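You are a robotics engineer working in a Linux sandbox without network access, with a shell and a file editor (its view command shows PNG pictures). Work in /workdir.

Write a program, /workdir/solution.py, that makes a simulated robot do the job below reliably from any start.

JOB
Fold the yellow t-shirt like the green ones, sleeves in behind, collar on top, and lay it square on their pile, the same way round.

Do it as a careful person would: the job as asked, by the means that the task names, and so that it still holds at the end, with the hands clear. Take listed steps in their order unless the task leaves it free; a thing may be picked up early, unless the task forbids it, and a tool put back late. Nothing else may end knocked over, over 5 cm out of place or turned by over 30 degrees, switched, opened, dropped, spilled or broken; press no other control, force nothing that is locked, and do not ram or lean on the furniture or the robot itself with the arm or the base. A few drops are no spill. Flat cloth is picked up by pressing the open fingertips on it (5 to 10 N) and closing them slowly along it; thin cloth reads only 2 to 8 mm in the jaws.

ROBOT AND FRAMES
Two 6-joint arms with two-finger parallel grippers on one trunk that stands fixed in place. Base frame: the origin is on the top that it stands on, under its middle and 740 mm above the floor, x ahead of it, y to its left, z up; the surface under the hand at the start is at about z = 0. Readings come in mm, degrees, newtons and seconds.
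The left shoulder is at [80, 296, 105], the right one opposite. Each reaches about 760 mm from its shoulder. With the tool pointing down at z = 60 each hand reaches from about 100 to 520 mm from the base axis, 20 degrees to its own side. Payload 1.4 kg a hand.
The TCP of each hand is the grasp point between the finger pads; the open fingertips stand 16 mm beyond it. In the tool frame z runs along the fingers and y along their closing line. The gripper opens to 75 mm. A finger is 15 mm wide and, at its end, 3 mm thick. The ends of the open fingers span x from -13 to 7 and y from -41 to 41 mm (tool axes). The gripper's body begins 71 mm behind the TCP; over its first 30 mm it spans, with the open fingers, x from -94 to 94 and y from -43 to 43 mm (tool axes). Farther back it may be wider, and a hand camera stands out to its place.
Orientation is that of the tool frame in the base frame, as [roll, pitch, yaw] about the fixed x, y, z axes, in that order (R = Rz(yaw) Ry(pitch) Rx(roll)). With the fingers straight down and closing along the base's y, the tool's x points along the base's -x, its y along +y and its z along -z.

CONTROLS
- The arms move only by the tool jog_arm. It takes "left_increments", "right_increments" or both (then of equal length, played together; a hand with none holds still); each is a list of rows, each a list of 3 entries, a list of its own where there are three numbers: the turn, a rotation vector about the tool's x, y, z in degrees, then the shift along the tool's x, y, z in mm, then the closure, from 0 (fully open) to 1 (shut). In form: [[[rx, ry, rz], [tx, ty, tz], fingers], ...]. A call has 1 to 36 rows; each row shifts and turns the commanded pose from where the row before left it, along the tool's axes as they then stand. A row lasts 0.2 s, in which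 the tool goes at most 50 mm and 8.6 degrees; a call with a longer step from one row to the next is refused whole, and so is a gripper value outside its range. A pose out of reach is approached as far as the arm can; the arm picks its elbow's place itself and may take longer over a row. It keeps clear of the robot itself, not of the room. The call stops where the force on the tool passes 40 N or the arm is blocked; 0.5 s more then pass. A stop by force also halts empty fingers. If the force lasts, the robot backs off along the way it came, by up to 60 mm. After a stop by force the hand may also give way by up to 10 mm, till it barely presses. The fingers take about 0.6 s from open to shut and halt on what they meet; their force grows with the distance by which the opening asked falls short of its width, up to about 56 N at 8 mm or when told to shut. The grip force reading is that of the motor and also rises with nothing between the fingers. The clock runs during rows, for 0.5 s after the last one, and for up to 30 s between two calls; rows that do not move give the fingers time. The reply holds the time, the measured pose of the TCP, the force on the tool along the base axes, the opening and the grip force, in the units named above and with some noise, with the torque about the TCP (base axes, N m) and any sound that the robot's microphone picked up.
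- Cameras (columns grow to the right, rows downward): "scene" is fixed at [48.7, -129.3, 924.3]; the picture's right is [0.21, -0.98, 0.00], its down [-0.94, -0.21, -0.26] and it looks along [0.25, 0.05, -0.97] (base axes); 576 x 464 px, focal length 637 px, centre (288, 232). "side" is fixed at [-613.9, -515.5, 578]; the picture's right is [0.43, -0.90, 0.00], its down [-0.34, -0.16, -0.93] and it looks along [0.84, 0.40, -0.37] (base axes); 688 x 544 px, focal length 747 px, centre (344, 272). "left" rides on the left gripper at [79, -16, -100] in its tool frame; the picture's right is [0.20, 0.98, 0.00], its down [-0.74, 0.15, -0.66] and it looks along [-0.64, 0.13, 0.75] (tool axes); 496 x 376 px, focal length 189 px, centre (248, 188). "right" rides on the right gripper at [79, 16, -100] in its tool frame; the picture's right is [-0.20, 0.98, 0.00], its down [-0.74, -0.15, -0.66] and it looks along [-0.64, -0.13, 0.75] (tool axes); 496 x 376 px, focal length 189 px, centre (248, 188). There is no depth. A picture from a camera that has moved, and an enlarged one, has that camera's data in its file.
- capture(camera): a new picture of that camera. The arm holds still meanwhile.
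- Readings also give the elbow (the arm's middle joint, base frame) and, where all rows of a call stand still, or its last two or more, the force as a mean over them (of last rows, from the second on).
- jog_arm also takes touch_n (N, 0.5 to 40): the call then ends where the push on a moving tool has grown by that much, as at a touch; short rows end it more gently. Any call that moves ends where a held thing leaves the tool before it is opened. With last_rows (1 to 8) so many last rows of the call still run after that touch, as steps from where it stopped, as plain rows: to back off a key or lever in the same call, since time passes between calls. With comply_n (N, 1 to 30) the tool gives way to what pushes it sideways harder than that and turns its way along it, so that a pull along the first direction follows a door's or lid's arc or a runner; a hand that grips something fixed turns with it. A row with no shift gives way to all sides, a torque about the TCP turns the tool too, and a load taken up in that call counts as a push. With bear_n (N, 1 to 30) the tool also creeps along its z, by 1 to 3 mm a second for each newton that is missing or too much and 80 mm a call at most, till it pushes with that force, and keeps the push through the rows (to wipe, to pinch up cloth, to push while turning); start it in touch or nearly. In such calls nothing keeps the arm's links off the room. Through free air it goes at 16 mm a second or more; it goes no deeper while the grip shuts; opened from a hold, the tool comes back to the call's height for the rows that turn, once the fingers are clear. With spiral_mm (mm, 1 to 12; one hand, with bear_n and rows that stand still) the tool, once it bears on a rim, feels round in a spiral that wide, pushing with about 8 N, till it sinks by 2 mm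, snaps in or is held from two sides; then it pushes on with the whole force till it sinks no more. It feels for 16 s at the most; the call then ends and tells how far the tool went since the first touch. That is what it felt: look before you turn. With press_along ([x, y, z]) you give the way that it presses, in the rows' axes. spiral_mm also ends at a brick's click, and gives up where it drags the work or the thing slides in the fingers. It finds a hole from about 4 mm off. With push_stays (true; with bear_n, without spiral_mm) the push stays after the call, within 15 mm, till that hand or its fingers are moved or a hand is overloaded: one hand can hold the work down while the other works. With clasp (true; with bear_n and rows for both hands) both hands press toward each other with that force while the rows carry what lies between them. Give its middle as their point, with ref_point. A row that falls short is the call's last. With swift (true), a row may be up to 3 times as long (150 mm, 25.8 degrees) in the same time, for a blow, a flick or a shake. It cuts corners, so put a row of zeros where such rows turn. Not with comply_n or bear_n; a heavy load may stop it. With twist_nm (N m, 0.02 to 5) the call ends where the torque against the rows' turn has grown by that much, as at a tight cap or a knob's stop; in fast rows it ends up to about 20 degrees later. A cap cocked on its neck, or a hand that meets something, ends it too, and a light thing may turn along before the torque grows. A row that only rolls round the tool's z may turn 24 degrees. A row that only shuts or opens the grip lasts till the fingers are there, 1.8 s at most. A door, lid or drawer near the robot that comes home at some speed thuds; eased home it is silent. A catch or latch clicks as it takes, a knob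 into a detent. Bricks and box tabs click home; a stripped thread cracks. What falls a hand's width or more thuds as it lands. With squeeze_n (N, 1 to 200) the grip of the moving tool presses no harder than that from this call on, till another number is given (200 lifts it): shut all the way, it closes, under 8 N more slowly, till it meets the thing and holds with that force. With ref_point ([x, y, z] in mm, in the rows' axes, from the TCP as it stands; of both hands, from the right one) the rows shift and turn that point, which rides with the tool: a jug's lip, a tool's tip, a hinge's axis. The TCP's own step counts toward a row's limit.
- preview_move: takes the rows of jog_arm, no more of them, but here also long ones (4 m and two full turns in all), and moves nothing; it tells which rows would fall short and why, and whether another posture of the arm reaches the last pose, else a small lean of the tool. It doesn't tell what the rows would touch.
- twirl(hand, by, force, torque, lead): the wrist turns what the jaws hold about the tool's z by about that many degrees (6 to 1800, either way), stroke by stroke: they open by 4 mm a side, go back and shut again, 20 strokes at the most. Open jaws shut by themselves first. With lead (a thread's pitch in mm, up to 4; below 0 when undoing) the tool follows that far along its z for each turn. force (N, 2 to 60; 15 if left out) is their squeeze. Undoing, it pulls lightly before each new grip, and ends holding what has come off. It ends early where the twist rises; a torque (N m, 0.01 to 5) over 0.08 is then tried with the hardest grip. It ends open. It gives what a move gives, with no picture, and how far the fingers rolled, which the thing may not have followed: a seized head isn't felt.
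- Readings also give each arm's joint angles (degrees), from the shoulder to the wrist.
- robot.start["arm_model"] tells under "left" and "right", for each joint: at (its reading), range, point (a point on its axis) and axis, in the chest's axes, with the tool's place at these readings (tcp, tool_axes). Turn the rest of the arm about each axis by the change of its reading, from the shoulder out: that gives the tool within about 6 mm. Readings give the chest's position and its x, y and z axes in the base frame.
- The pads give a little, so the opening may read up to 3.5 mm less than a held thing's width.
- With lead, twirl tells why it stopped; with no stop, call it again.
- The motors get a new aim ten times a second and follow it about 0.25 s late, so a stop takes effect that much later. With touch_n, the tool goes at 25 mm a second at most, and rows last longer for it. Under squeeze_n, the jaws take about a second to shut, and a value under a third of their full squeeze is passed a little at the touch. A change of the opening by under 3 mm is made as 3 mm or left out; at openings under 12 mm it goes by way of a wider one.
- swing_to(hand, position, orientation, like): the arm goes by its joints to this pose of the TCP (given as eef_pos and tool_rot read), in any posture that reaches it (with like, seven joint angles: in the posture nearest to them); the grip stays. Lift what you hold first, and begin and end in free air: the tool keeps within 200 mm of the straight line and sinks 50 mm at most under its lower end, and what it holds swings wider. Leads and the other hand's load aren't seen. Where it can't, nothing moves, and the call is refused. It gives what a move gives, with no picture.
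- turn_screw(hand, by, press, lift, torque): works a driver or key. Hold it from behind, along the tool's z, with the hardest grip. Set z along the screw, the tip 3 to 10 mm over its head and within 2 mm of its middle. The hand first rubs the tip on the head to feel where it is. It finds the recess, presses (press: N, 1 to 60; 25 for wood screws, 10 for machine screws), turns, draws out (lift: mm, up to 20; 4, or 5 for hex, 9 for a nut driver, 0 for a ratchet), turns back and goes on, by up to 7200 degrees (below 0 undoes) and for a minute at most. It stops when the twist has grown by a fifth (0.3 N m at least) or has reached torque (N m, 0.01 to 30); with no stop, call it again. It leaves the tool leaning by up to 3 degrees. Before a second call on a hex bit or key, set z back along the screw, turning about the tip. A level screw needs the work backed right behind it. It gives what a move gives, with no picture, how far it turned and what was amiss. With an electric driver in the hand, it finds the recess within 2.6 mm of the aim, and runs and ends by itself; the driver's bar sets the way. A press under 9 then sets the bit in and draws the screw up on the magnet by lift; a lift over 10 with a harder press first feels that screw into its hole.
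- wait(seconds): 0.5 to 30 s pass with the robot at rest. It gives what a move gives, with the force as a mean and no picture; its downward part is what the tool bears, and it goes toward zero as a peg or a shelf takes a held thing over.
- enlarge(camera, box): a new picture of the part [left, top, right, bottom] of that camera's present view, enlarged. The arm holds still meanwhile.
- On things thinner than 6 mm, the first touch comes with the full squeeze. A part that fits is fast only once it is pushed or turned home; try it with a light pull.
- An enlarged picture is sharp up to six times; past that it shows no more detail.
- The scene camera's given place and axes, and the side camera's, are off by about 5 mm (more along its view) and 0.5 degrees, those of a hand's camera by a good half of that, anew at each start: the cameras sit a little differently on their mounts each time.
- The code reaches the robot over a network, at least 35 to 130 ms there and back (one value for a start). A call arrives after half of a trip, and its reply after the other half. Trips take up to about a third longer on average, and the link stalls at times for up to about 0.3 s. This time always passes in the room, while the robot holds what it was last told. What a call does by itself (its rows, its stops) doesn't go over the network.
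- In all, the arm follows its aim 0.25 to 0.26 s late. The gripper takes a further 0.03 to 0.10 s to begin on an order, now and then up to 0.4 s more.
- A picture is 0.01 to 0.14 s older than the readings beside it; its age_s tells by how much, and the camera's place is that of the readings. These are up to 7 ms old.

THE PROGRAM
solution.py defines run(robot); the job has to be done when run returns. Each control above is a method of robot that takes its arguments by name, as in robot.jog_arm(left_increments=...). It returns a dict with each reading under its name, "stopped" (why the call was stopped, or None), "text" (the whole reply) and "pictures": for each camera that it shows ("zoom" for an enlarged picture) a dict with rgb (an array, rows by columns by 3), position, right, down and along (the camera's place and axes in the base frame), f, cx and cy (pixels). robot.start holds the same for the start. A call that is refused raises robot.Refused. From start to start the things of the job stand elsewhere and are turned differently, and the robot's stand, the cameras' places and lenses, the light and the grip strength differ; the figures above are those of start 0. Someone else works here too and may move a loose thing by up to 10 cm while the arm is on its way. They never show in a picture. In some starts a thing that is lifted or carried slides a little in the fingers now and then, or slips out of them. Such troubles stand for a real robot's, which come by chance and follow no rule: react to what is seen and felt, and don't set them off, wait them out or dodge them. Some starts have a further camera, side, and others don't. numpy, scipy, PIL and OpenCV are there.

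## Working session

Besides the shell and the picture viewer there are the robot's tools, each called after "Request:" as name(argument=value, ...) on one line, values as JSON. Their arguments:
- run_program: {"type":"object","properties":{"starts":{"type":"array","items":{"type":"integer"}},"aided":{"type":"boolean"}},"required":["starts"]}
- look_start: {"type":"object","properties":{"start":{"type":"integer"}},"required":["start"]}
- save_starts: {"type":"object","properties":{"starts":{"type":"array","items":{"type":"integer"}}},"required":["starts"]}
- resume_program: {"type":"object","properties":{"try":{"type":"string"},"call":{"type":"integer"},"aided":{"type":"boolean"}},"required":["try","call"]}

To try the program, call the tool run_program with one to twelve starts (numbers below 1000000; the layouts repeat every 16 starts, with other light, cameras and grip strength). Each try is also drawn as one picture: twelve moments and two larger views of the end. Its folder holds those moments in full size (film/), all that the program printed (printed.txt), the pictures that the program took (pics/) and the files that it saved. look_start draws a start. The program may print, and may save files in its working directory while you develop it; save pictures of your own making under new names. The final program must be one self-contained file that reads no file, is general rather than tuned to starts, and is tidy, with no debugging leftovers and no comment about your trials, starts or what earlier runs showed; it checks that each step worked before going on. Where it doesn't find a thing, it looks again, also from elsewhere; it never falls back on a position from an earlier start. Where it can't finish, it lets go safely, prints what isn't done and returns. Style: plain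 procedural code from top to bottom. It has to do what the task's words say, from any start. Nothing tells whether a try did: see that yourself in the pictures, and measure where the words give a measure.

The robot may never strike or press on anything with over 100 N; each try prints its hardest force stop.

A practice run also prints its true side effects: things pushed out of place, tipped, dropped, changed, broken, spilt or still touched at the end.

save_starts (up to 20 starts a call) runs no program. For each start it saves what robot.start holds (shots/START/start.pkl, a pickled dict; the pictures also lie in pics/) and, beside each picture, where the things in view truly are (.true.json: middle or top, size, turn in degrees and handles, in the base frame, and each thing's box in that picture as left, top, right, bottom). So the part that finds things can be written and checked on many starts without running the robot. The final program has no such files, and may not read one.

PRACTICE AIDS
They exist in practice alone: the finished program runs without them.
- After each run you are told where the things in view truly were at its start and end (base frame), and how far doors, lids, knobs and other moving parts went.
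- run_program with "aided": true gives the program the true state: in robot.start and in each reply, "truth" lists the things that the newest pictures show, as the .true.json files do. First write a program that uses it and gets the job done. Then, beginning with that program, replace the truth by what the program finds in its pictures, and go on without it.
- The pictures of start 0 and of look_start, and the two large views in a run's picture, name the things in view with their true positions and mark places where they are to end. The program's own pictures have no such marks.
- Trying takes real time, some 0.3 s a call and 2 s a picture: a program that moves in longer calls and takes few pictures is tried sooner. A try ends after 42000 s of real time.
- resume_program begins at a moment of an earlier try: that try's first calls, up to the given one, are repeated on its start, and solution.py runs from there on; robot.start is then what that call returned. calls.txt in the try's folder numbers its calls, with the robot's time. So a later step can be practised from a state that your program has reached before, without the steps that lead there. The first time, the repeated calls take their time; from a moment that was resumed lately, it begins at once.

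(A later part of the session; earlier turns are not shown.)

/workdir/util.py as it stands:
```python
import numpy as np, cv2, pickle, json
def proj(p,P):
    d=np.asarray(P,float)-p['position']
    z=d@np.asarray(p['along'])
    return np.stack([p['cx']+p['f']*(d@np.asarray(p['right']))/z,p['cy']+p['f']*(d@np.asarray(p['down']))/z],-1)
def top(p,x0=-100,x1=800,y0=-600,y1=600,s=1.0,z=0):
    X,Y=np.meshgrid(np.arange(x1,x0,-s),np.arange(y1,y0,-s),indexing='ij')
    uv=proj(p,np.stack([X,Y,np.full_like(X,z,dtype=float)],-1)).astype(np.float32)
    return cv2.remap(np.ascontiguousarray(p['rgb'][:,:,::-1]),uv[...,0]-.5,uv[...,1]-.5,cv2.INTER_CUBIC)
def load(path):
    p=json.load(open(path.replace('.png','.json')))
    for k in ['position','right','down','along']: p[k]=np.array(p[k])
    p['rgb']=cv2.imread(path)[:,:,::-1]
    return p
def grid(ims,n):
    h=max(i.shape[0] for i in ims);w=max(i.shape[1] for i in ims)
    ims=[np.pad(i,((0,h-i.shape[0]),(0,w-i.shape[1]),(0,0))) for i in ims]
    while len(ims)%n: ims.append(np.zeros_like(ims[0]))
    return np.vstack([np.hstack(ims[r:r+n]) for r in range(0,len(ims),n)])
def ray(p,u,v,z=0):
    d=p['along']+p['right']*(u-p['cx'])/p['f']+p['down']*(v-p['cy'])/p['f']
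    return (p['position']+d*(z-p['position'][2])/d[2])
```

Request:
run_program(starts=[16,17,18,19,20,21,22,23,24,25,26,27], aided=true)

```text
start 16: the program ran to its end; ended at 185 s after 107 calls; force stops 0; side effects: none; picture: runs/018_start16/film.png
truly, at the start (base frame, mm): yellow stamped t-shirt middle [228.0, -173.0, 30.0], its own corners (two of the hem, then the upper outer ends) [[195.0, -189.0, 2.0], [161.0, -141.0, 2.0], [174.0, -181.0, 23.0], [252.0, -148.0, 2.0]], the middle of its top edge [207.0, -104.0, 2.0], 21% lying open; folded green t-shirt middle [449.0, -400.0, 31.0], turned -61.0 degrees; folded green t-shirt middle [455.0, -392.0, 10.0], turned -63.0 degrees
truly, at the end (base frame, mm): yellow stamped t-shirt middle [271.0, -9.0, 20.0], its own corners (two of the hem, then the upper outer ends) [[239.0, -62.0, 25.0], [343.0, 33.0, 27.0], [278.0, -37.0, 9.0], [179.0, -9.0, 26.0]], the middle of its top edge [174.0, -116.0, 2.0], 27% lying open; folded green t-shirt middle [449.0, -400.0, 31.0], turned -61.0 degrees; folded green t-shirt middle [455.0, -392.0, 10.0], turned -63.0 degrees

start 17: the program ran to its end; ended at 178 s after 88 calls; force stops 0; side effects: none; picture: runs/018_start17/film.png
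truly, at the start (base frame, mm): yellow stamped t-shirt middle [228.0, -173.0, 30.0], its own corners (two of the hem, then the upper outer ends) [[195.0, -189.0, 2.0], [161.0, -141.0, 2.0], [174.0, -181.0, 23.0], [252.0, -148.0, 2.0]], the middle of its top edge [207.0, -104.0, 2.0], 21% lying open; folded green t-shirt middle [397.0, -492.0, 31.0], turned -24.0 degrees; folded green t-shirt middle [397.0, -480.0, 10.0], turned -27.0 degrees
truly, at the end (base frame, mm): yellow stamped t-shirt middle [400.0, -467.0, 52.0], its own corners (two of the hem, then the upper outer ends) [[350.0, -389.0, 48.0], [408.0, -475.0, 43.0], [452.0, -401.0, 52.0], [371.0, -360.0, 38.0]], the middle of its top edge [464.0, -381.0, 2.0], 36% lying open; folded green t-shirt middle [397.0, -493.0, 31.0], turned -24.0 degrees; folded green t-shirt middle [397.0, -480.0, 10.0], turned -27.0 degrees

start 18: the program ran to its end; ended at 189 s after 111 calls; force stops 1, the hardest at 40 N; side effects: none; picture: runs/018_start18/film.png
truly, at the start (base frame, mm): yellow stamped t-shirt middle [228.0, -173.0, 30.0], its own corners (two of the hem, then the upper outer ends) [[195.0, -189.0, 2.0], [161.0, -141.0, 2.0], [174.0, -181.0, 23.0], [252.0, -148.0, 2.0]], the middle of its top edge [207.0, -104.0, 2.0], 21% lying open; folded green t-shirt middle [500.0, -366.0, 31.0], turned -57.0 degrees; folded green t-shirt middle [508.0, -360.0, 10.0], turned -60.0 degrees
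truly, at the end (base frame, mm): yellow stamped t-shirt middle [478.0, -447.0, 52.0], its own corners (two of the hem, then the upper outer ends) [[538.0, -411.0, 53.0], [477.0, -508.0, 52.0], [561.0, -493.0, 49.0], [565.0, -429.0, 43.0]], the middle of its top edge [592.0, -489.0, 26.0], 31% lying open; folded green t-shirt middle [483.0, -426.0, 31.0], turned -106.0 degrees; folded green t-shirt middle [501.0, -367.0, 10.0], turned -66.0 degrees

start 19: the program ran to its end; ended at 153 s after 71 calls; force stops 0; side effects: none; picture: runs/018_start19/film.png
truly, at the start (base frame, mm): yellow stamped t-shirt middle [228.0, -173.0, 30.0], its own corners (two of the hem, then the upper outer ends) [[195.0, -189.0, 2.0], [161.0, -141.0, 2.0], [174.0, -181.0, 23.0], [252.0, -148.0, 2.0]], the middle of its top edge [207.0, -104.0, 2.0], 21% lying open; folded green t-shirt middle [450.0, -426.0, 31.0], turned -71.0 degrees; folded green t-shirt middle [453.0, -417.0, 10.0], turned -73.0 degrees
truly, at the end (base frame, mm): yellow stamped t-shirt middle [241.0, -39.0, 17.0], its own corners (two of the hem, then the upper outer ends) [[202.0, -98.0, 44.0], [173.0, -92.0, 34.0], [233.0, -53.0, 22.0], [168.0, -39.0, 13.0]], the middle of its top edge [151.0, -128.0, 2.0], 26% lying open; folded green t-shirt middle [450.0, -426.0, 31.0], turned -71.0 degrees; folded green t-shirt middle [453.0, -417.0, 10.0], turned -73.0 degrees
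Not done: the pile of green t-shirts can't be seen

start 20: the program ran to its end; ended at 216 s after 76 calls; force stops 0; side effects: none; picture: runs/018_start20/film.png
truly, at the start (base frame, mm): yellow stamped t-shirt middle [228.0, -173.0, 30.0], its own corners (two of the hem, then the upper outer ends) [[195.0, -189.0, 2.0], [161.0, -141.0, 2.0], [174.0, -181.0, 23.0], [252.0, -148.0, 2.0]], the middle of its top edge [207.0, -104.0, 2.0], 21% lying open; folded green t-shirt middle [472.0, -367.0, 31.0], turned -62.0 degrees; folded green t-shirt middle [478.0, -359.0, 10.0], turned -64.0 degrees
truly, at the end (base frame, mm): yellow stamped t-shirt middle [228.0, 13.0, 12.0], its own corners (two of the hem, then the upper outer ends) [[344.0, -215.0, 5.0], [405.0, 41.0, 4.0], [113.0, 110.0, 26.0], [145.0, 33.0, 8.0]], the middle of its top edge [121.0, 95.0, 47.0], 45% lying open; folded green t-shirt middle [472.0, -367.0, 31.0], turned -62.0 degrees; folded green t-shirt middle [478.0, -359.0, 10.0], turned -64.0 degrees
Not done: time cap

start 21: the program ran to its end; ended at 162 s after 79 calls; force stops 0; side effects: none; picture: runs/018_start21/film.png
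truly, at the start (base frame, mm): yellow stamped t-shirt middle [228.0, -173.0, 30.0], its own corners (two of the hem, then the upper outer ends) [[195.0, -189.0, 2.0], [161.0, -141.0, 2.0], [174.0, -181.0, 23.0], [252.0, -148.0, 2.0]], the middle of its top edge [207.0, -104.0, 2.0], 21% lying open; folded green t-shirt middle [474.0, -321.0, 31.0], turned -73.0 degrees; folded green t-shirt middle [477.0, -312.0, 10.0], turned -76.0 degrees
truly, at the end (base frame, mm): yellow stamped t-shirt middle [400.0, -312.0, 43.0], its own corners (two of the hem, then the upper outer ends) [[403.0, -328.0, 38.0], [400.0, -376.0, 12.0], [446.0, -393.0, 1.0], [386.0, -376.0, 39.0]], the middle of its top edge [442.0, -409.0, 2.0], 22% lying open; folded green t-shirt middle [458.0, -280.0, 10.0], turned -99.0 degrees

start 22: the program ran to its end; ended at 113 s after 64 calls; force stops 0; side effects: none; picture: runs/018_start22/film.png
truly, at the start (base frame, mm): yellow stamped t-shirt middle [228.0, -173.0, 30.0], its own corners (two of the hem, then the upper outer ends) [[195.0, -189.0, 2.0], [161.0, -141.0, 2.0], [174.0, -181.0, 23.0], [252.0, -148.0, 2.0]], the middle of its top edge [207.0, -104.0, 2.0], 21% lying open; folded green t-shirt middle [525.0, -378.0, 31.0], turned -11.0 degrees; folded green t-shirt middle [524.0, -370.0, 10.0], turned -14.0 degrees
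truly, at the end (base frame, mm): yellow stamped t-shirt middle [310.0, 11.0, 9.0], its own corners (two of the hem, then the upper outer ends) [[451.0, 191.0, 10.0], [451.0, 143.0, 12.0], [293.0, -115.0, 21.0], [189.0, -36.0, 19.0]], the middle of its top edge [170.0, -123.0, 2.0], 48% lying open; folded green t-shirt middle [525.0, -378.0, 31.0], turned -11.0 degrees; folded green t-shirt middle [524.0, -370.0, 10.0], turned -14.0 degrees

start 23: the program ran to its end; ended at 225 s after 86 calls; force stops 0; side effects: none; picture: runs/018_start23/film.png
truly, at the start (base frame, mm): yellow stamped t-shirt middle [228.0, -173.0, 30.0], its own corners (two of the hem, then the upper outer ends) [[195.0, -189.0, 2.0], [161.0, -141.0, 2.0], [174.0, -181.0, 23.0], [252.0, -148.0, 2.0]], the middle of its top edge [207.0, -104.0, 2.0], 21% lying open; folded green t-shirt middle [406.0, -432.0, 31.0], turned -29.0 degrees; folded green t-shirt middle [404.0, -417.0, 10.0], turned -31.0 degrees
truly, at the end (base frame, mm): yellow stamped t-shirt middle [278.0, -87.0, 12.0], its own corners (two of the hem, then the upper outer ends) [[268.0, -294.0, 18.0], [295.0, -91.0, 32.0], [295.0, 124.0, 13.0], [219.0, -84.0, 1.0]], the middle of its top edge [383.0, 32.0, 2.0], 39% lying open; folded green t-shirt middle [406.0, -432.0, 31.0], turned -29.0 degrees; folded green t-shirt middle [404.0, -417.0, 10.0], turned -31.0 degrees
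Not done: time cap

start 24: the program ran to its end; ended at 185 s after 110 calls; force stops 0; side effects: none; picture: runs/018_start24/film.png
truly, at the start (base frame, mm): yellow stamped t-shirt middle [228.0, -173.0, 30.0], its own corners (two of the hem, then the upper outer ends) [[195.0, -189.0, 2.0], [161.0, -141.0, 2.0], [174.0, -181.0, 23.0], [252.0, -148.0, 2.0]], the middle of its top edge [207.0, -104.0, 2.0], 21% lying open; folded green t-shirt middle [475.0, -325.0, 31.0], turned -52.0 degrees; folded green t-shirt middle [485.0, -320.0, 10.0], turned -54.0 degrees
truly, at the end (base frame, mm): yellow stamped t-shirt middle [405.0, -433.0, 39.0], its own corners (two of the hem, then the upper outer ends) [[432.0, -348.0, 5.0], [473.0, -412.0, 30.0], [460.0, -448.0, 51.0], [455.0, -333.0, 1.0]], the middle of its top edge [502.0, -433.0, 2.0], 30% lying open; folded green t-shirt middle [355.0, -531.0, 31.0], turned -59.0 degrees; folded green t-shirt middle [382.0, -496.0, 10.0], turned -62.0 degrees

start 25: the program ran to its end; ended at 215 s after 84 calls; force stops 0; side effects: none; picture: runs/018_start25/film.png
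truly, at the start (base frame, mm): yellow stamped t-shirt middle [228.0, -173.0, 30.0], its own corners (two of the hem, then the upper outer ends) [[195.0, -189.0, 2.0], [161.0, -141.0, 2.0], [174.0, -181.0, 23.0], [252.0, -148.0, 2.0]], the middle of its top edge [207.0, -104.0, 2.0], 21% lying open; folded green t-shirt middle [524.0, -372.0, 31.0], turned -68.0 degrees; folded green t-shirt middle [528.0, -362.0, 10.0], turned -71.0 degrees
truly, at the end (base frame, mm): yellow stamped t-shirt middle [285.0, 8.0, 9.0], its own corners (two of the hem, then the upper outer ends) [[118.0, 87.0, 29.0], [157.0, 41.0, 7.0], [368.0, -198.0, 32.0], [376.0, 205.0, 8.0]], the middle of its top edge [425.0, -53.0, 3.0], 55% lying open; folded green t-shirt middle [524.0, -372.0, 31.0], turned -68.0 degrees
Not done: time cap

start 26: the program ran to its end; ended at 161 s after 84 calls; force stops 0; side effects: none; picture: runs/018_start26/film.png
truly, at the start (base frame, mm): yellow stamped t-shirt middle [228.0, -173.0, 30.0], its own corners (two of the hem, then the upper outer ends) [[195.0, -189.0, 2.0], [161.0, -141.0, 2.0], [174.0, -181.0, 23.0], [252.0, -148.0, 2.0]], the middle of its top edge [207.0, -104.0, 2.0], 21% lying open; folded green t-shirt middle [470.0, -387.0, 31.0], turned -26.0 degrees; folded green t-shirt middle [469.0, -374.0, 10.0], turned -28.0 degrees
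truly, at the end (base frame, mm): yellow stamped t-shirt middle [437.0, -286.0, 32.0], its own corners (two of the hem, then the upper outer ends) [[487.0, -304.0, 43.0], [523.0, -481.0, 42.0], [506.0, -204.0, 17.0], [338.0, -198.0, 1.0]], the middle of its top edge [463.0, -115.0, 5.0], 50% lying open; folded green t-shirt middle [470.0, -387.0, 31.0], turned -26.0 degrees; folded green t-shirt middle [469.0, -374.0, 10.0], turned -28.0 degrees

start 27: the program ran to its end; ended at 222 s after 78 calls; force stops 0; side effects: none; picture: runs/018_start27/film.png
truly, at the start (base frame, mm): yellow stamped t-shirt middle [228.0, -173.0, 30.0], its own corners (two of the hem, then the upper outer ends) [[195.0, -189.0, 2.0], [161.0, -141.0, 2.0], [174.0, -181.0, 23.0], [252.0, -148.0, 2.0]], the middle of its top edge [207.0, -104.0, 2.0], 21% lying open; folded green t-shirt middle [469.0, -441.0, 31.0], turned -32.0 degrees; folded green t-shirt middle [468.0, -425.0, 10.0], turned -35.0 degrees
truly, at the end (base frame, mm): yellow stamped t-shirt middle [284.0, -35.0, 13.0], its own corners (two of the hem, then the upper outer ends) [[227.0, -292.0, 5.0], [248.0, -6.0, 22.0], [344.0, 20.0, 1.0], [241.0, 3.0, 1.0]], the middle of its top edge [348.0, 105.0, 19.0], 35% lying open; folded green t-shirt middle [469.0, -441.0, 31.0], turned -32.0 degrees; folded green t-shirt middle [468.0, -425.0, 10.0], turned -35.0 degrees
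Not done: time cap
```

```bash
cd /workdir; for k in 16 17 18 19 20 21 22 23 24 25 26 27; do echo "== $k"; grep -E "variant|LOOK|hem |flat|STRIP|HALF|BOX|STOP|NO GRIP|BAD|FINAL|UNFIN|tow|TURN" runs/018_start$k/log.txt | cut -c1-170; done
```

```text
== 16
variant 0
LOOK 2.4 area 30 print 0
  hem 199 nan [221. 195. 146.] 60
LOOK 44.5 area 113 print 0
  hem 302 11.0 [299. 305. 306.] 49
LOOK 65.0 area 137 print 0
  flat 137 320 431 5.0 [214. 434.] 43
STRIP 122.0 [[60, 63, 67, 69, 70, 72, 75, 79, 78, 75], [71, 75, 76, 80, 95, 142, 167, 154, 120, 103]] [ 79. 167.]
STRIP 134.5 [[60, 63, 67, 69, 72, 73, 75, 79, 78, 75], [71, 75, 79, 81, 84, 87, 89, 91, 91, 85]] [79. 92.]
HALF 134.5 6 -26 161
BOX 151.8 [277. -25.] -141 [283. 174.] 0.94 14
TURN [510. 330.] 46 [-11. -10.  -9.  -9.  -8.] [array([670.,  24., 320.,  78.,  -3.,  21.,   1.]), array([763., -67., 320., 103.,   9.,  79.,   1.]), array([ 467., -183.,
STOP stopped in row 5 (right hand): the held thing left the tool; the commanded pose is now the measured one [] [([267.0, 38.0, 123.0], [0.2, 0.4, 0.5]), ([362.0, -46.0, 
== 17
variant 1
LOOK 2.5 area 30 print 0
  hem 199 nan [221. 193. 145.] 56
LOOK 50.8 area 98 print 0
  hem 287 11.0 [300. 309. 313.] 51
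STOP stopped in row 6 (left hand): the held thing left the tool; the commanded pose is now the measured one [] [([297.0, 228.0, 3.0], [1.0, -0.3, 2.8]), ([507.0, 80.0, 10
LOOK 77.5 area 131 print 0
  flat 131 309 417 20.0 [202. 427.] 44
STRIP 117.7 [[70, 74, 77, 78, 79, 79, 80, 82, 84, 89], [67, 71, 74, 78, 86, 88, 86, 89, 90, 89]] [89. 91.]
HALF 117.7 -2 -12 166
BOX 133.3 [246. -31.] -138 [256. 172.] 0.99 9
TURN [270. 270.] 62 [3. 2. 2. 1. 0.] [array([394., 160., 293.,  36.,  -1.,   7.,   1.]), array([508.,  98., 293.,  61.,  14.,  70.,   1.]), array([269., -71.,  26.,  15.,
  tow True [ 397. -491.] [-76. -20.] [ 421. -550.   79.]
  tow False [ 397. -491.] [-4. -4.] [ 406. -622.   66.]
BOX 174.9 [ 393. -455.] 58 [250. 206.] 0.92 14
FINAL [16. 28.] -8
== 18
variant 2
LOOK 2.6 area 31 print 0
  hem 196 nan [224. 200. 149.] 58
LOOK 32.3 area 101 print 0
  hem 303 6.0 [310. 317. 317.] 43
LOOK 57.3 area 139 print 0
  flat 139 322 428 2.0 [211. 428.] 46
STRIP 114.2 [[60, 61, 64, 65, 66, 65, 64, 65, 67, 66], [66, 70, 75, 82, 99, 181, 181, 171, 148, 102]] [ 67. 184.]
STRIP 129.6 [[60, 61, 64, 65, 66, 65, 64, 65, 67, 66], [68, 72, 76, 81, 86, 89, 91, 95, 93, 85]] [67. 96.]
BAD STRIP
HALF 129.6 4 -37 148
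BOX 144.7 [280. -36.] -134 [255. 158.] 0.98 9
STOP stopped in row 3 (left hand): the force on the tool passed its limit at 40 N (the readings are from after the stop); the commanded pose is now the measured one [] [(
TURN [510. 350.] 46 [ 40.  17. -10. -36. -50.] [array([668.,  34., 292.,  74.,  -5.,  28.,   1.]), array([744., -40., 292.,  96.,  14.,  64.,   1.]), array([ 485., -153.,
  tow True [ 496. -396.] [-117.    2.] [ 520. -442.   71.]
  tow True [ 459. -373.] [-29.  38.] [ 425. -494.   59.]
BOX 185.3 [ 470. -415.] 54 [192. 215.] 0.69 10
FINAL [-70. -19.] 24
== 19
variant 3
LOOK 2.5 area 32 print 0
  hem 204 13.0 [226. 201. 151.] 59
LOOK 39.3 area 118 print 0
  hem 299 3.0 [316. 321. 319.] 41
LOOK 65.6 area 140 print 0
  flat 140 322 437 2.0 [216. 427.] 44
STRIP 106.0 [[66, 67, 68, 74, 79, 82, 81, 86, 88, 85], [70, 72, 74, 76, 77, 76, 74, 77, 79, 78]] [88. 80.]
BAD STRIP
HALF 106.0 2 -9 178
BOX 128.5 [236. -51.] -136 [239. 163.] 1.0 11
UNFINISHED the pile of green t-shirts can't be seen
== 20
variant 4
LOOK 2.4 area 31 print 0
  hem 206 nan [225. 199. 148.] 56
LOOK 58.6 area 107 print 0
  hem 281 7.0 [305. 310. 317.] 40
LOOK 89.9 area 126 print 0
  flat 126 294 418 6.0 [208. 422.] 47
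  hem 283 10.0 [296. 294. 293.] 44
LOOK 115.7 area 123 print 0
  flat 123 291 415 12.0 [199. 431.] 51
  hem 274 9.0 [284. 287. 294.] 43
LOOK 141.7 area 125 print 0
  flat 125 290 417 44.0 [213. 429.] 51
LOOK 177.4 area 69 print 0
  hem 202 83.0 [342. 358. 296.] 14
LOOK 216.3 area 66 print 0
  hem 309 22.0 [357. 363. 303.] 67
UNFINISHED time cap
== 21
variant 5
LOOK 2.5 area 30 print 0
  hem 196 25.0 [221. 192. 143.] 60
LOOK 35.8 area 105 print 0
  hem 299 7.0 [313. 319. 319.] 52
LOOK 61.4 area 139 print 0
  flat 139 316 430 6.0 [214. 432.] 40
STRIP 97.6 [[42, 48, 51, 56, 59, 60, 59, 59, 58, 56], [62, 62, 64, 65, 65, 63, 71, 82, 88, 94]] [61. 94.]
BAD STRIP
HALF 97.6 7 -16 168
BOX 113.4 [242. -34.] -137 [234. 144.] 0.95 8
TURN [180. 370.] 46 [ 62.  28.  -2. -48. -61.] [array([451., 261., 271.,  46., -12.,  37.,   1.]), array([502., 211., 271.,  70.,  20.,  95.,   1.]), array([282.,  89.,  
  tow True [ 493. -267.] [-23.  95.] [ 446. -412.   74.]
  tow True [ 461. -186.] [-8. 95.] [ 399. -336.   54.]
BOX 158.7 [ 408. -303.] 11 [153. 219.] 0.86 9
FINAL [-61.  43.] -5
== 22
variant 6
LOOK 2.6 area 30 print 0
  hem 193 nan [221. 195. 144.] 57
LOOK 32.5 area 106 print 0
  hem 271 3.0 [305. 315. 318.] 41
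LOOK 52.7 area 134 print 0
  flat 134 310 426 22.0 [208. 426.] 46
STRIP 96.5 [[68, 66, 69, 74, 76, 79, 81, 84, 86, 81], [79, 83, 88, 93, 96, 98, 95, 96, 85, 77]] [86. 99.]
HALF 96.5 9 -15 165
== 23
variant 7
LOOK 2.4 area 30 print 0
  hem 194 nan [221. 193. 140.] 58
LOOK 44.2 area 61 print 0
  hem 275 68.0 [333. 395. 439.] 41
LOOK 75.9 area 85 print 0
  hem 223 10.0 [317. 331. 334.] 31
STOP stopped in row 6 (right hand): the held thing left the tool; the commanded pose is now the measured one [] [([97.0, 96.0, 10.0], [0.6, 0.2, 1.8])]
LOOK 116.7 area 55 print 0
  hem 299 55.0 [360. 327. 212.] 64
LOOK 158.9 area 54 print 51
  hem 303 67.0 [340. 382. 116.] 35
STOP stopped in row 5 (left hand): the held thing left the tool; the commanded pose is now the measured one [] [([316.0, 86.0, 5.0], [-0.4, -0.6, 3.0])]
LOOK 203.9 area 56 print 71
  hem 220 17.0 [305. 329. 265.] 16
STOP stopped in row 5 (right hand): the held thing left the tool; the commanded pose is now the measured one [] [([95.0, 64.0, 14.0], [0.4, -0.6, 2.8])]
UNFINISHED time cap
== 24
variant 8
LOOK 2.6 area 30 print 0
  hem 194 26.0 [224. 188. 137.] 59
LOOK 39.6 area 97 print 0
  hem 300 10.0 [307. 305. 311.] 50
LOOK 60.2 area 139 print 0
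  flat 139 319 428 8.0 [216. 429.] 43
STRIP 113.5 [[69, 74, 72, 71, 77, 77, 78, 81, 85, 88], [78, 83, 83, 86, 86, 138, 169, 160, 140, 110]] [ 88. 172.]
STRIP 128.3 [[70, 74, 74, 71, 77, 77, 78, 81, 85, 88], [79, 83, 86, 88, 88, 93, 93, 97, 96, 92]] [88. 98.]
HALF 128.3 5 -33 155
BOX 145.6 [254. -39.] -138 [234. 176.] 0.99 8
TURN [480. 350.] 38 [-3. -2. -1.  0.  1.] [array([653.,  46., 271.,  66.,  -5.,  31.,   1.]), array([731., -55., 271.,  81.,  10.,  72.,   1.]), array([ 462., -101.,   26
  tow True [ 458. -373.] [-101.  -46.] [ 461. -391.   69.]
  tow True [ 401. -460.] [-99. -40.] [ 406. -483.   55.]
BOX 181.8 [ 374. -432.] 18 [215. 234.] 0.89 16
FINAL [-137.  -14.] -19
== 25
variant 9
LOOK 2.5 area 30 print 0
  hem 194 nan [219. 194. 139.] 57
STOP stopped in row 10 (right hand): the held thing left the tool; the commanded pose is now the measured one [] [([287.0, -7.0, 447.0], [0.0, -0.2, -0.1])]
LOOK 28.2 area 38 print 0
  hem 160 nan [221. 190. 192.] 29
STOP stopped in row 5 (right hand): the held thing left the tool; the commanded pose is now the measured one [] [([261.0, -207.0, 6.0], [-0.4, 0.7, 3.5])]
LOOK 69.1 area 54 print 0
  hem 201 18.0 [242. 252. 314.] 44
STOP stopped in row 6 (left hand): the held thing left the tool; the commanded pose is now the measured one [] [([351.0, 137.0, 4.0], [1.1, 0.8, 1.9])]
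LOOK 105.9 area 70 print 0
  hem 222 10.0 [293. 326. 384.] 27
STOP None ["row 2 (row 2: the arm would meet the robot's body; short by 6.0 mm and 0.0 degrees)"] [([99.0, 106.0, 14.0], [0.6, 1.1, 5.5])]
LOOK 149.1 area 57 print 0
  hem 285 22.0 [335. 373. 276.] 61
LOOK 180.9 area 58 print 0
  hem 270 28.0 [311. 395. 399.] 56
LOOK 215.1 area 79 print 353
  hem 227 10.0 [290. 338. 371.] 21
UNFINISHED time cap
== 26
variant 10
LOOK 2.6 area 30 print 0
  hem 190 nan [222. 196. 141.] 58
LOOK 35.7 area 108 print 0
  hem 292 9.0 [310. 318. 321.] 43
LOOK 62.0 area 130 print 0
  flat 130 302 426 5.0 [212. 424.] 48
STRIP 105.3 [[69, 69, 71, 75, 82, 91, 96, 102, 101, 99], [73, 75, 80, 85, 86, 86, 84, 82, 78, 72]] [103.  87.]
HALF 105.3 2 -24 163
BOX 120.5 [278. -32.] -141 [292. 187.] 0.92 20
TURN [270. 290.] 70 [-1. -1. -2. -2. -3.] [array([423., 180., 329.,  41.,  -1.,   2.,   1.]), array([537., 137., 329.,  75.,  18.,  81.,   1.]), array([ 319., -100.,   26
  tow True [ 473. -395.] [-52. -34.] [ 488. -496.   82.]
  tow False [ 473. -395.] [-5. -3.] [ 498. -552.   57.]
BOX 157.4 [ 400. -347.] 87 [313. 204.] 0.84 24
FINAL [15. 90.] 22
== 27
variant 11
LOOK 2.5 area 30 print 0
  hem 193 nan [224. 194. 141.] 58
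LOOK 41.0 area 83 print 17
  hem 221 10.0 [303. 330. 343.] 32
LOOK 78.4 area 92 print 0
  hem 225 10.0 [321. 342. 340.] 32
LOOK 121.2 area 73 print 211
  hem 324 19.0 [371. 387. 375.] 56
LOOK 160.2 area 71 print 0
  hem 284 25.0 [330. 333. 338.] 19
STOP stopped in row 6 (left hand): the held thing left the tool; the commanded pose is now the measured one [] [([339.0, 107.0, 4.0], [0.0, -0.3, 3.1]), ([426.0, -126.0, 
LOOK 190.7 area 87 print 144
UNFINISHED time cap
```

```bash
cd /workdir && cat > sv2.py <<'E'
import sys,glob,re,json
from util import *
OUT=np.array([.70,.714]); AL=np.array([.714,-.70])
def tt(p,t0,t1,n0,n1,s=1.25,z=8):
    N,T=np.meshgrid(np.arange(n1,n0,-s),np.arange(t0,t1,s),indexing='ij')
    P=np.concatenate([N[...,None]*OUT+T[...,None]*AL,np.full(N.shape+(1,),z)],-1)
    uv=proj(p,P).astype(np.float32)
    return cv2.remap(np.ascontiguousarray(p['rgb'][:,:,::-1]),uv[...,0]-.5,uv[...,1]-.5,cv2.INTER_CUBIC)
def scenes(b,k): return [f for f in sorted(glob.glob(f'runs/{b}_start{k}/pics/*_scene.png')) if '/000_' not in f]
def sheet(b,ks,idx=None,cols=8,box=(-40,480,-40,520),s=2.2,out='v/a.png'):
    rows=[]
    for k in ks:
        fs=scenes(b,k); sel=fs if idx is None else [fs[i] if -len(fs)<=i<len(fs) else None for i in idx]
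        ims=[]
        for f in sel:
            if f is None: ims.append(np.zeros((10,10,3),np.uint8)); continue
            im=tt(load(f),*box,s); cv2.putText(im,f'{k} '+f.split('/')[-1][:3],(3,14),0,0.5,(0,0,255),1); ims.append(im)
        while idx is None and len(ims)%cols: ims.append(np.zeros((10,10,3),np.uint8))
        rows+=ims
    cv2.imwrite(out,grid(rows,cols))
E
python - <<'E'
from sv2 import *
sheet('018',[16,17,18,19,21,22,24,26],idx=[-6,-5,-4,-3,-2,-1],cols=6,box=(20,420,-20,520),s=1.9,out='v/a.png')
for k in [16,17,18,19,21,22,24,26]: print(k,[f.split('/')[-1][:3] for f in scenes('018',k)])
E
```

```text
16 ['002', '009', '022', '033', '047', '080', '089', '101']
17 ['002', '009', '022', '037', '053', '067', '077', '097']
18 ['002', '009', '019', '030', '046', '077', '089', '090', '099', '120']
19 ['002', '009', '020', '032', '046', '058', '059', '072']
21 ['002', '009', '021', '033', '047', '060', '061', '071', '087']
22 ['002', '009', '019', '030', '043', '066']
24 ['002', '009', '022', '033', '055', '080', '092', '104', '121']
26 ['002', '009', '019', '031', '042', '065', '075', '093']
```

```bash
cd /workdir && python - <<'E'
from sv2 import *
sheet('018',[16,17,18,19],idx=[2,3,4,5,6,7,8],cols=7,box=(20,420,-20,520),s=1.9,out='v/a.png')
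sheet('018',[21,22,24,26],idx=[2,3,4,5,6,7,8],cols=7,box=(20,420,-20,520),s=1.9,out='v/b.png')
E
```

```text
(no output)
```

View /workdir/v/a.png

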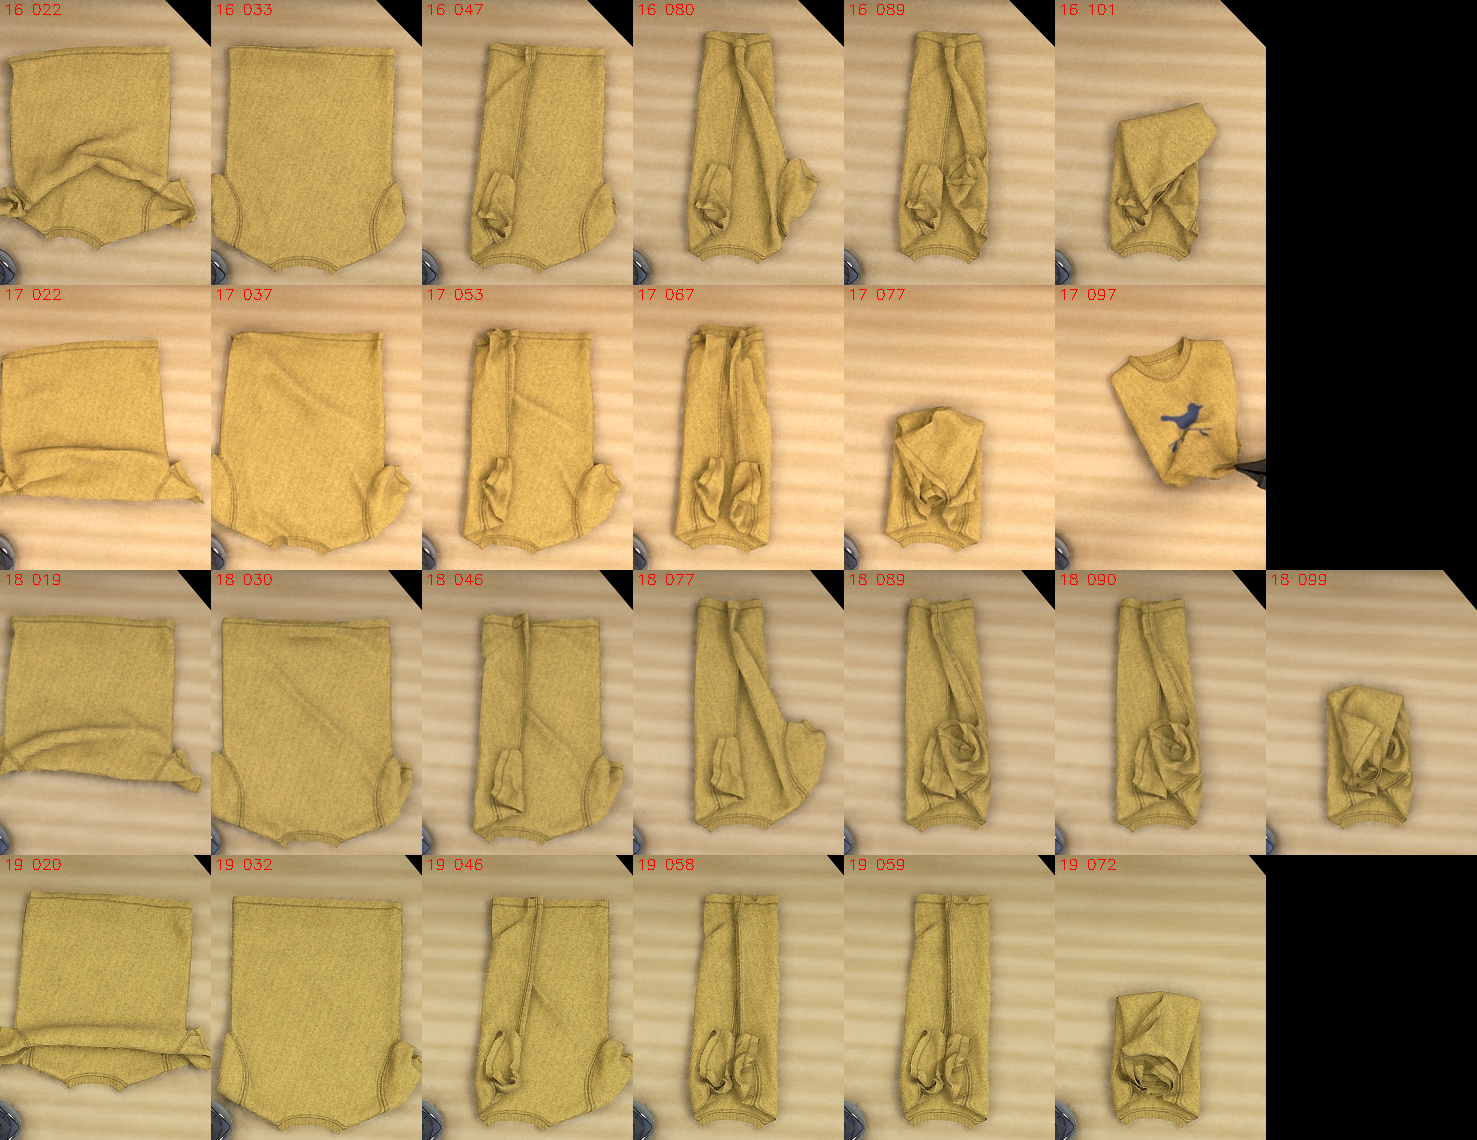

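View /workdir/v/b.png

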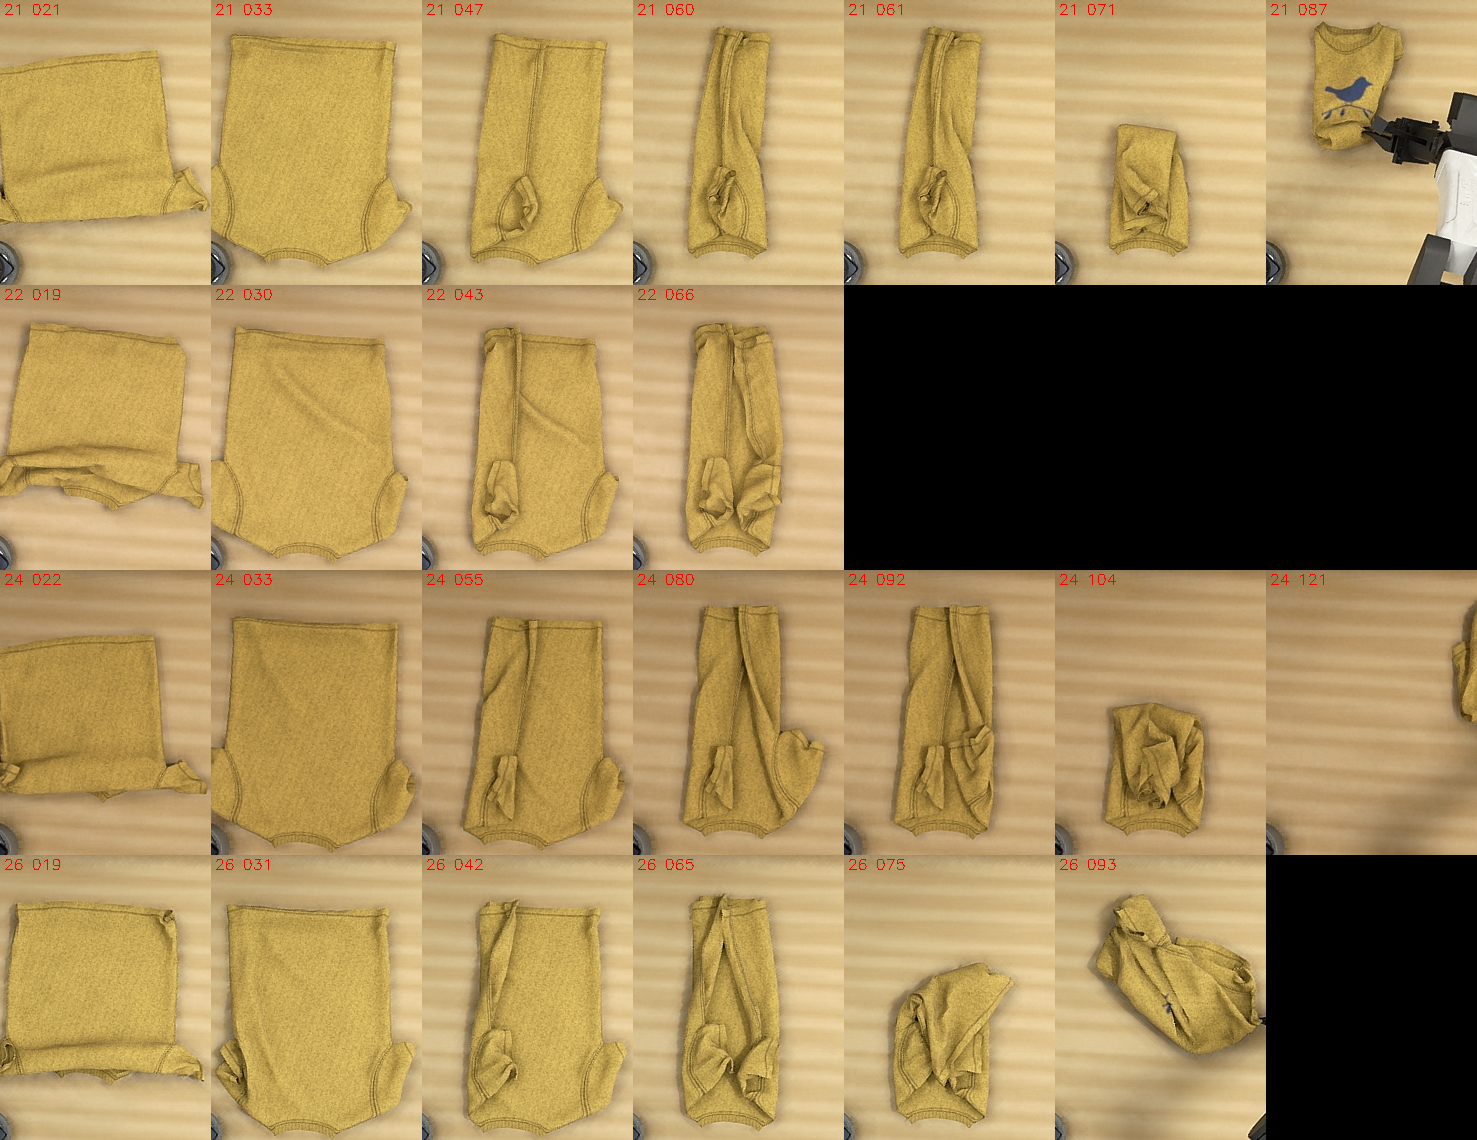

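```bash
cd /workdir && ls -d runs/* | tr '\n' ' '; ls runs/018_start17 runs/018_start17/film; ls parts_old parts_017; ls *.py
```

```text
runs/002_start5 runs/003_start5 runs/004_start3 runs/004_start5 runs/004_start6 runs/004_start9 runs/005_start5 runs/005_start7 runs/006_start0 runs/006_start1 runs/006_start10 runs/006_start11 runs/006_start2 runs/006_start3 runs/006_start4 runs/006_start5 runs/006_start6 runs/006_start7 runs/006_start8 runs/006_start9 runs/007_start0 runs/007_start1 runs/007_start10 runs/007_start11 runs/007_start2 runs/007_start3 runs/007_start4 runs/007_start5 runs/007_start6 runs/007_start7 runs/007_start8 runs/007_start9 runs/008_start1 runs/008_start10 runs/008_start5 runs/009_start1 runs/009_start10 runs/010_start0 runs/010_start1 runs/010_start10 runs/010_start11 runs/010_start2 runs/010_start3 runs/010_start4 runs/010_start5 runs/010_start6 runs/010_start7 runs/010_start8 runs/010_start9 runs/011_start9 runs/012_start9 runs/013_start9 runs/014_start9 runs/015_start9 runs/016_start0 runs/016_start1 runs/016_start10 runs/016_start11 runs/016_start2 runs/016_start3 runs/016_start4 runs/016_start5 runs/016_start6 runs/016_start7 runs/016_start8 runs/016_start9 runs/017_start0 runs/017_start1 runs/017_start10 runs/017_start11 runs/017_start2 runs/017_start3 runs/017_start4 runs/017_start5 runs/017_start6 runs/017_start7 runs/017_start8 runs/017_start9 runs/018_start16 runs/018_start17 runs/018_start18 runs/018_start19 runs/018_start20 runs/018_start21 runs/018_start22 runs/018_start23 runs/018_start24 runs/018_start25 runs/018_start26 runs/018_start27 runs/018_start17:
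calls.txt
film
film.png
log.txt
pics
printed.txt
solution.py

runs/018_start17/film:
00_0s.png
01_21s.png
02_34s.png
03_51s.png
04_68s.png
05_78s.png
06_96s.png
07_101s.png
08_118s.png
09_133s.png
10_155s.png
11_178s.png
parts_017:
05_dev.py
10_arm.py
20_hands.py
30_sight.py
40_pile.py
50_spread.py
60_fold.py
70_stack.py
80_job.py

parts_old:
05_dev.py
10_arm.py
20_hands.py
30_sight.py
40_pile.py
85_dev.py
L.py
bv.py
ed.py
exp.py
exp_016.py
exp_side.py
kin.py
mock.py
motion.py
pv.py
s1.py
s2.py
s3.py
solution.py
sv.py
sv2.py
t.py
t2.py
util.py
```

View /workdir/runs/018_start17/film.png

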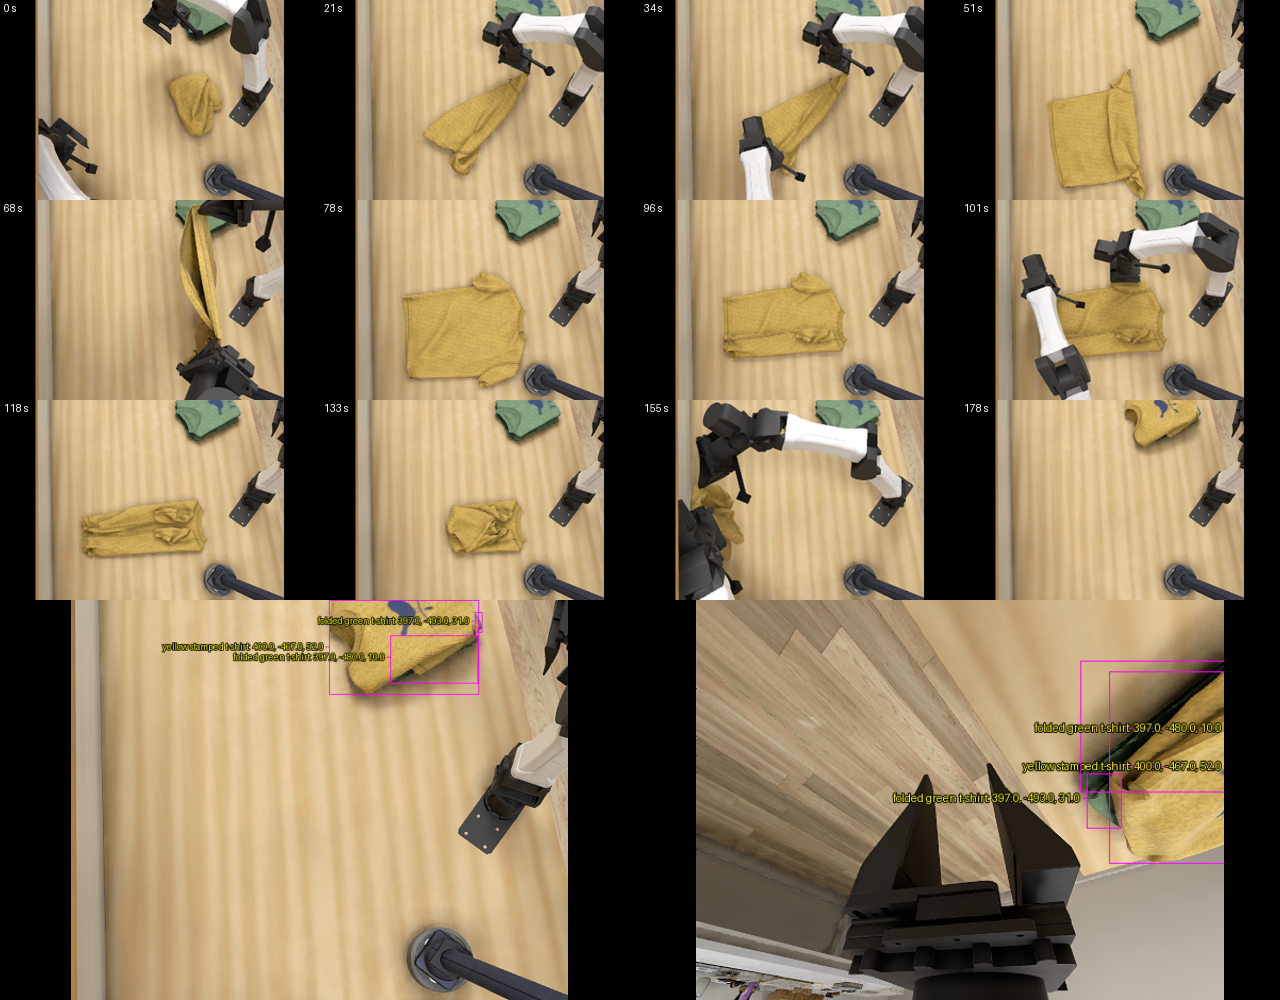

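```bash
cd /workdir && python - <<'E'
from sv2 import *
for b in ['011','012','013','014','015']:
    print(b,[f.split('/')[-1] for f in sorted(glob.glob(f'runs/{b}_start9/pics/*.png'))][-12:])
ims=[]
for k in range(12):
    fs=sorted(glob.glob(f'runs/016_start{k}/pics/*.png')); print(k,[f.split('/')[-1][:-4] for f in fs if 'scene' in f or 'zoom' in f])
E
sed -n 1,200p exp_016.py | grep -n "def \|variant" | head -40; grep -n "collar" runs/016_start0/solution.py | head -20
```

```text
011 ['031_scene.png', '035_scene.png', '036_zoom.png', '037_scene.png', '039_left.png', '040_right.png', '047_zoom.png', '049_left.png', '050_right.png', '059_zoom.png']
012 ['036_scene.png', '037_zoom.png', '038_scene.png', '040_left.png', '041_right.png', '044_left.png', '045_right.png', '052_zoom.png', '054_left.png', '055_right.png', '058_left.png', '065_zoom.png']
013 ['069_scene.png', '070_scene.png', '071_zoom.png', '074_left.png', '075_right.png']
014 ['070_scene.png', '071_scene.png', '072_zoom.png', '078_left.png', '079_right.png', '091_zoom.png', '092_scene.png']
015 ['067_scene.png', '068_scene.png', '069_zoom.png', '072_left.png', '073_right.png', '080_zoom.png', '081_scene.png']
0 ['000_scene', '008_scene', '009_scene', '010_zoom', '020_scene', '021_zoom', '032_zoom', '033_scene', '034_scene', '045_zoom', '062_zoom', '074_zoom', '075_scene', '082_scene', '084_zoom', '090_scene', '091_zoom']
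1 ['000_scene', '008_scene', '009_scene', '010_zoom', '020_scene', '021_zoom', '033_zoom', '034_scene', '035_scene', '046_zoom', '061_zoom', '073_zoom', '074_scene', '095_zoom', '096_scene', '106_scene', '107_zoom']
2 ['000_scene', '009_scene', '010_scene', '011_zoom', '021_scene', '022_zoom', '034_zoom', '035_scene', '036_scene', '047_zoom', '059_zoom', '071_zoom', '072_scene', '079_scene', '081_zoom', '087_scene', '088_zoom']
3 ['000_scene', '008_scene', '009_scene', '010_zoom', '023_scene', '024_zoom', '036_zoom', '037_scene', '038_scene', '049_zoom', '066_zoom', '078_zoom', '079_scene', '086_scene', '088_zoom', '094_scene', '095_zoom']
4 ['000_scene', '008_scene', '009_scene', '010_zoom', '021_scene', '022_zoom', '034_zoom', '035_scene', '036_scene']
5 ['000_scene', '008_scene', '009_scene', '010_zoom', '021_scene', '022_zoom', '034_zoom', '035_scene', '036_scene', '053_zoom', '064_zoom', '076_zoom', '077_scene', '084_scene', '086_zoom', '092_scene', '093_zoom']
6 ['000_scene', '008_scene', '009_scene', '010_zoom', '020_scene', '021_zoom', '032_zoom', '033_scene', '034_scene', '051_zoom', '062_zoom']
7 ['000_scene', '008_scene', '009_scene', '010_zoom', '021_scene', '022_zoom', '036_zoom', '037_scene', '038_scene', '049_zoom', '060_zoom', '071_zoom', '072_scene', '084_zoom', '085_scene', '094_scene', '095_zoom']
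8 ['000_scene', '008_scene', '009_scene', '010_zoom', '021_scene', '022_zoom']
9 ['000_scene', '008_scene', '009_scene', '010_zoom', '020_scene', '021_zoom', '032_zoom', '033_scene', '034_scene']
10 ['000_scene', '008_scene', '009_scene', '010_zoom', '020_scene', '021_zoom', '032_zoom', '033_scene', '034_scene', '045_zoom', '062_zoom', '074_zoom', '075_scene', '091_zoom', '092_scene', '102_scene', '103_zoom']
11 ['000_scene', '008_scene', '009_scene', '010_zoom', '020_scene', '021_zoom', '032_zoom', '033_scene', '034_scene', '045_zoom', '056_zoom', '070_zoom', '071_scene']
1:def H(h,xy,z): return held_at(h,xy,z)
2:def take(robot,wishes,shirt=None,tries=2,deeper=None,**k):
15:def side_fold(robot,shirt,body,s,half=101.0):
39:def half_fold(robot,shirt,body,length=228):
49:def box(shirt,axis):
56:def job(robot,v):
126:def run(robot):
129:    try: job(robot,variant(robot))
500:    """The middle of the hem, the direction to the collar, the width and the length of a shirt that lies flat."""
```

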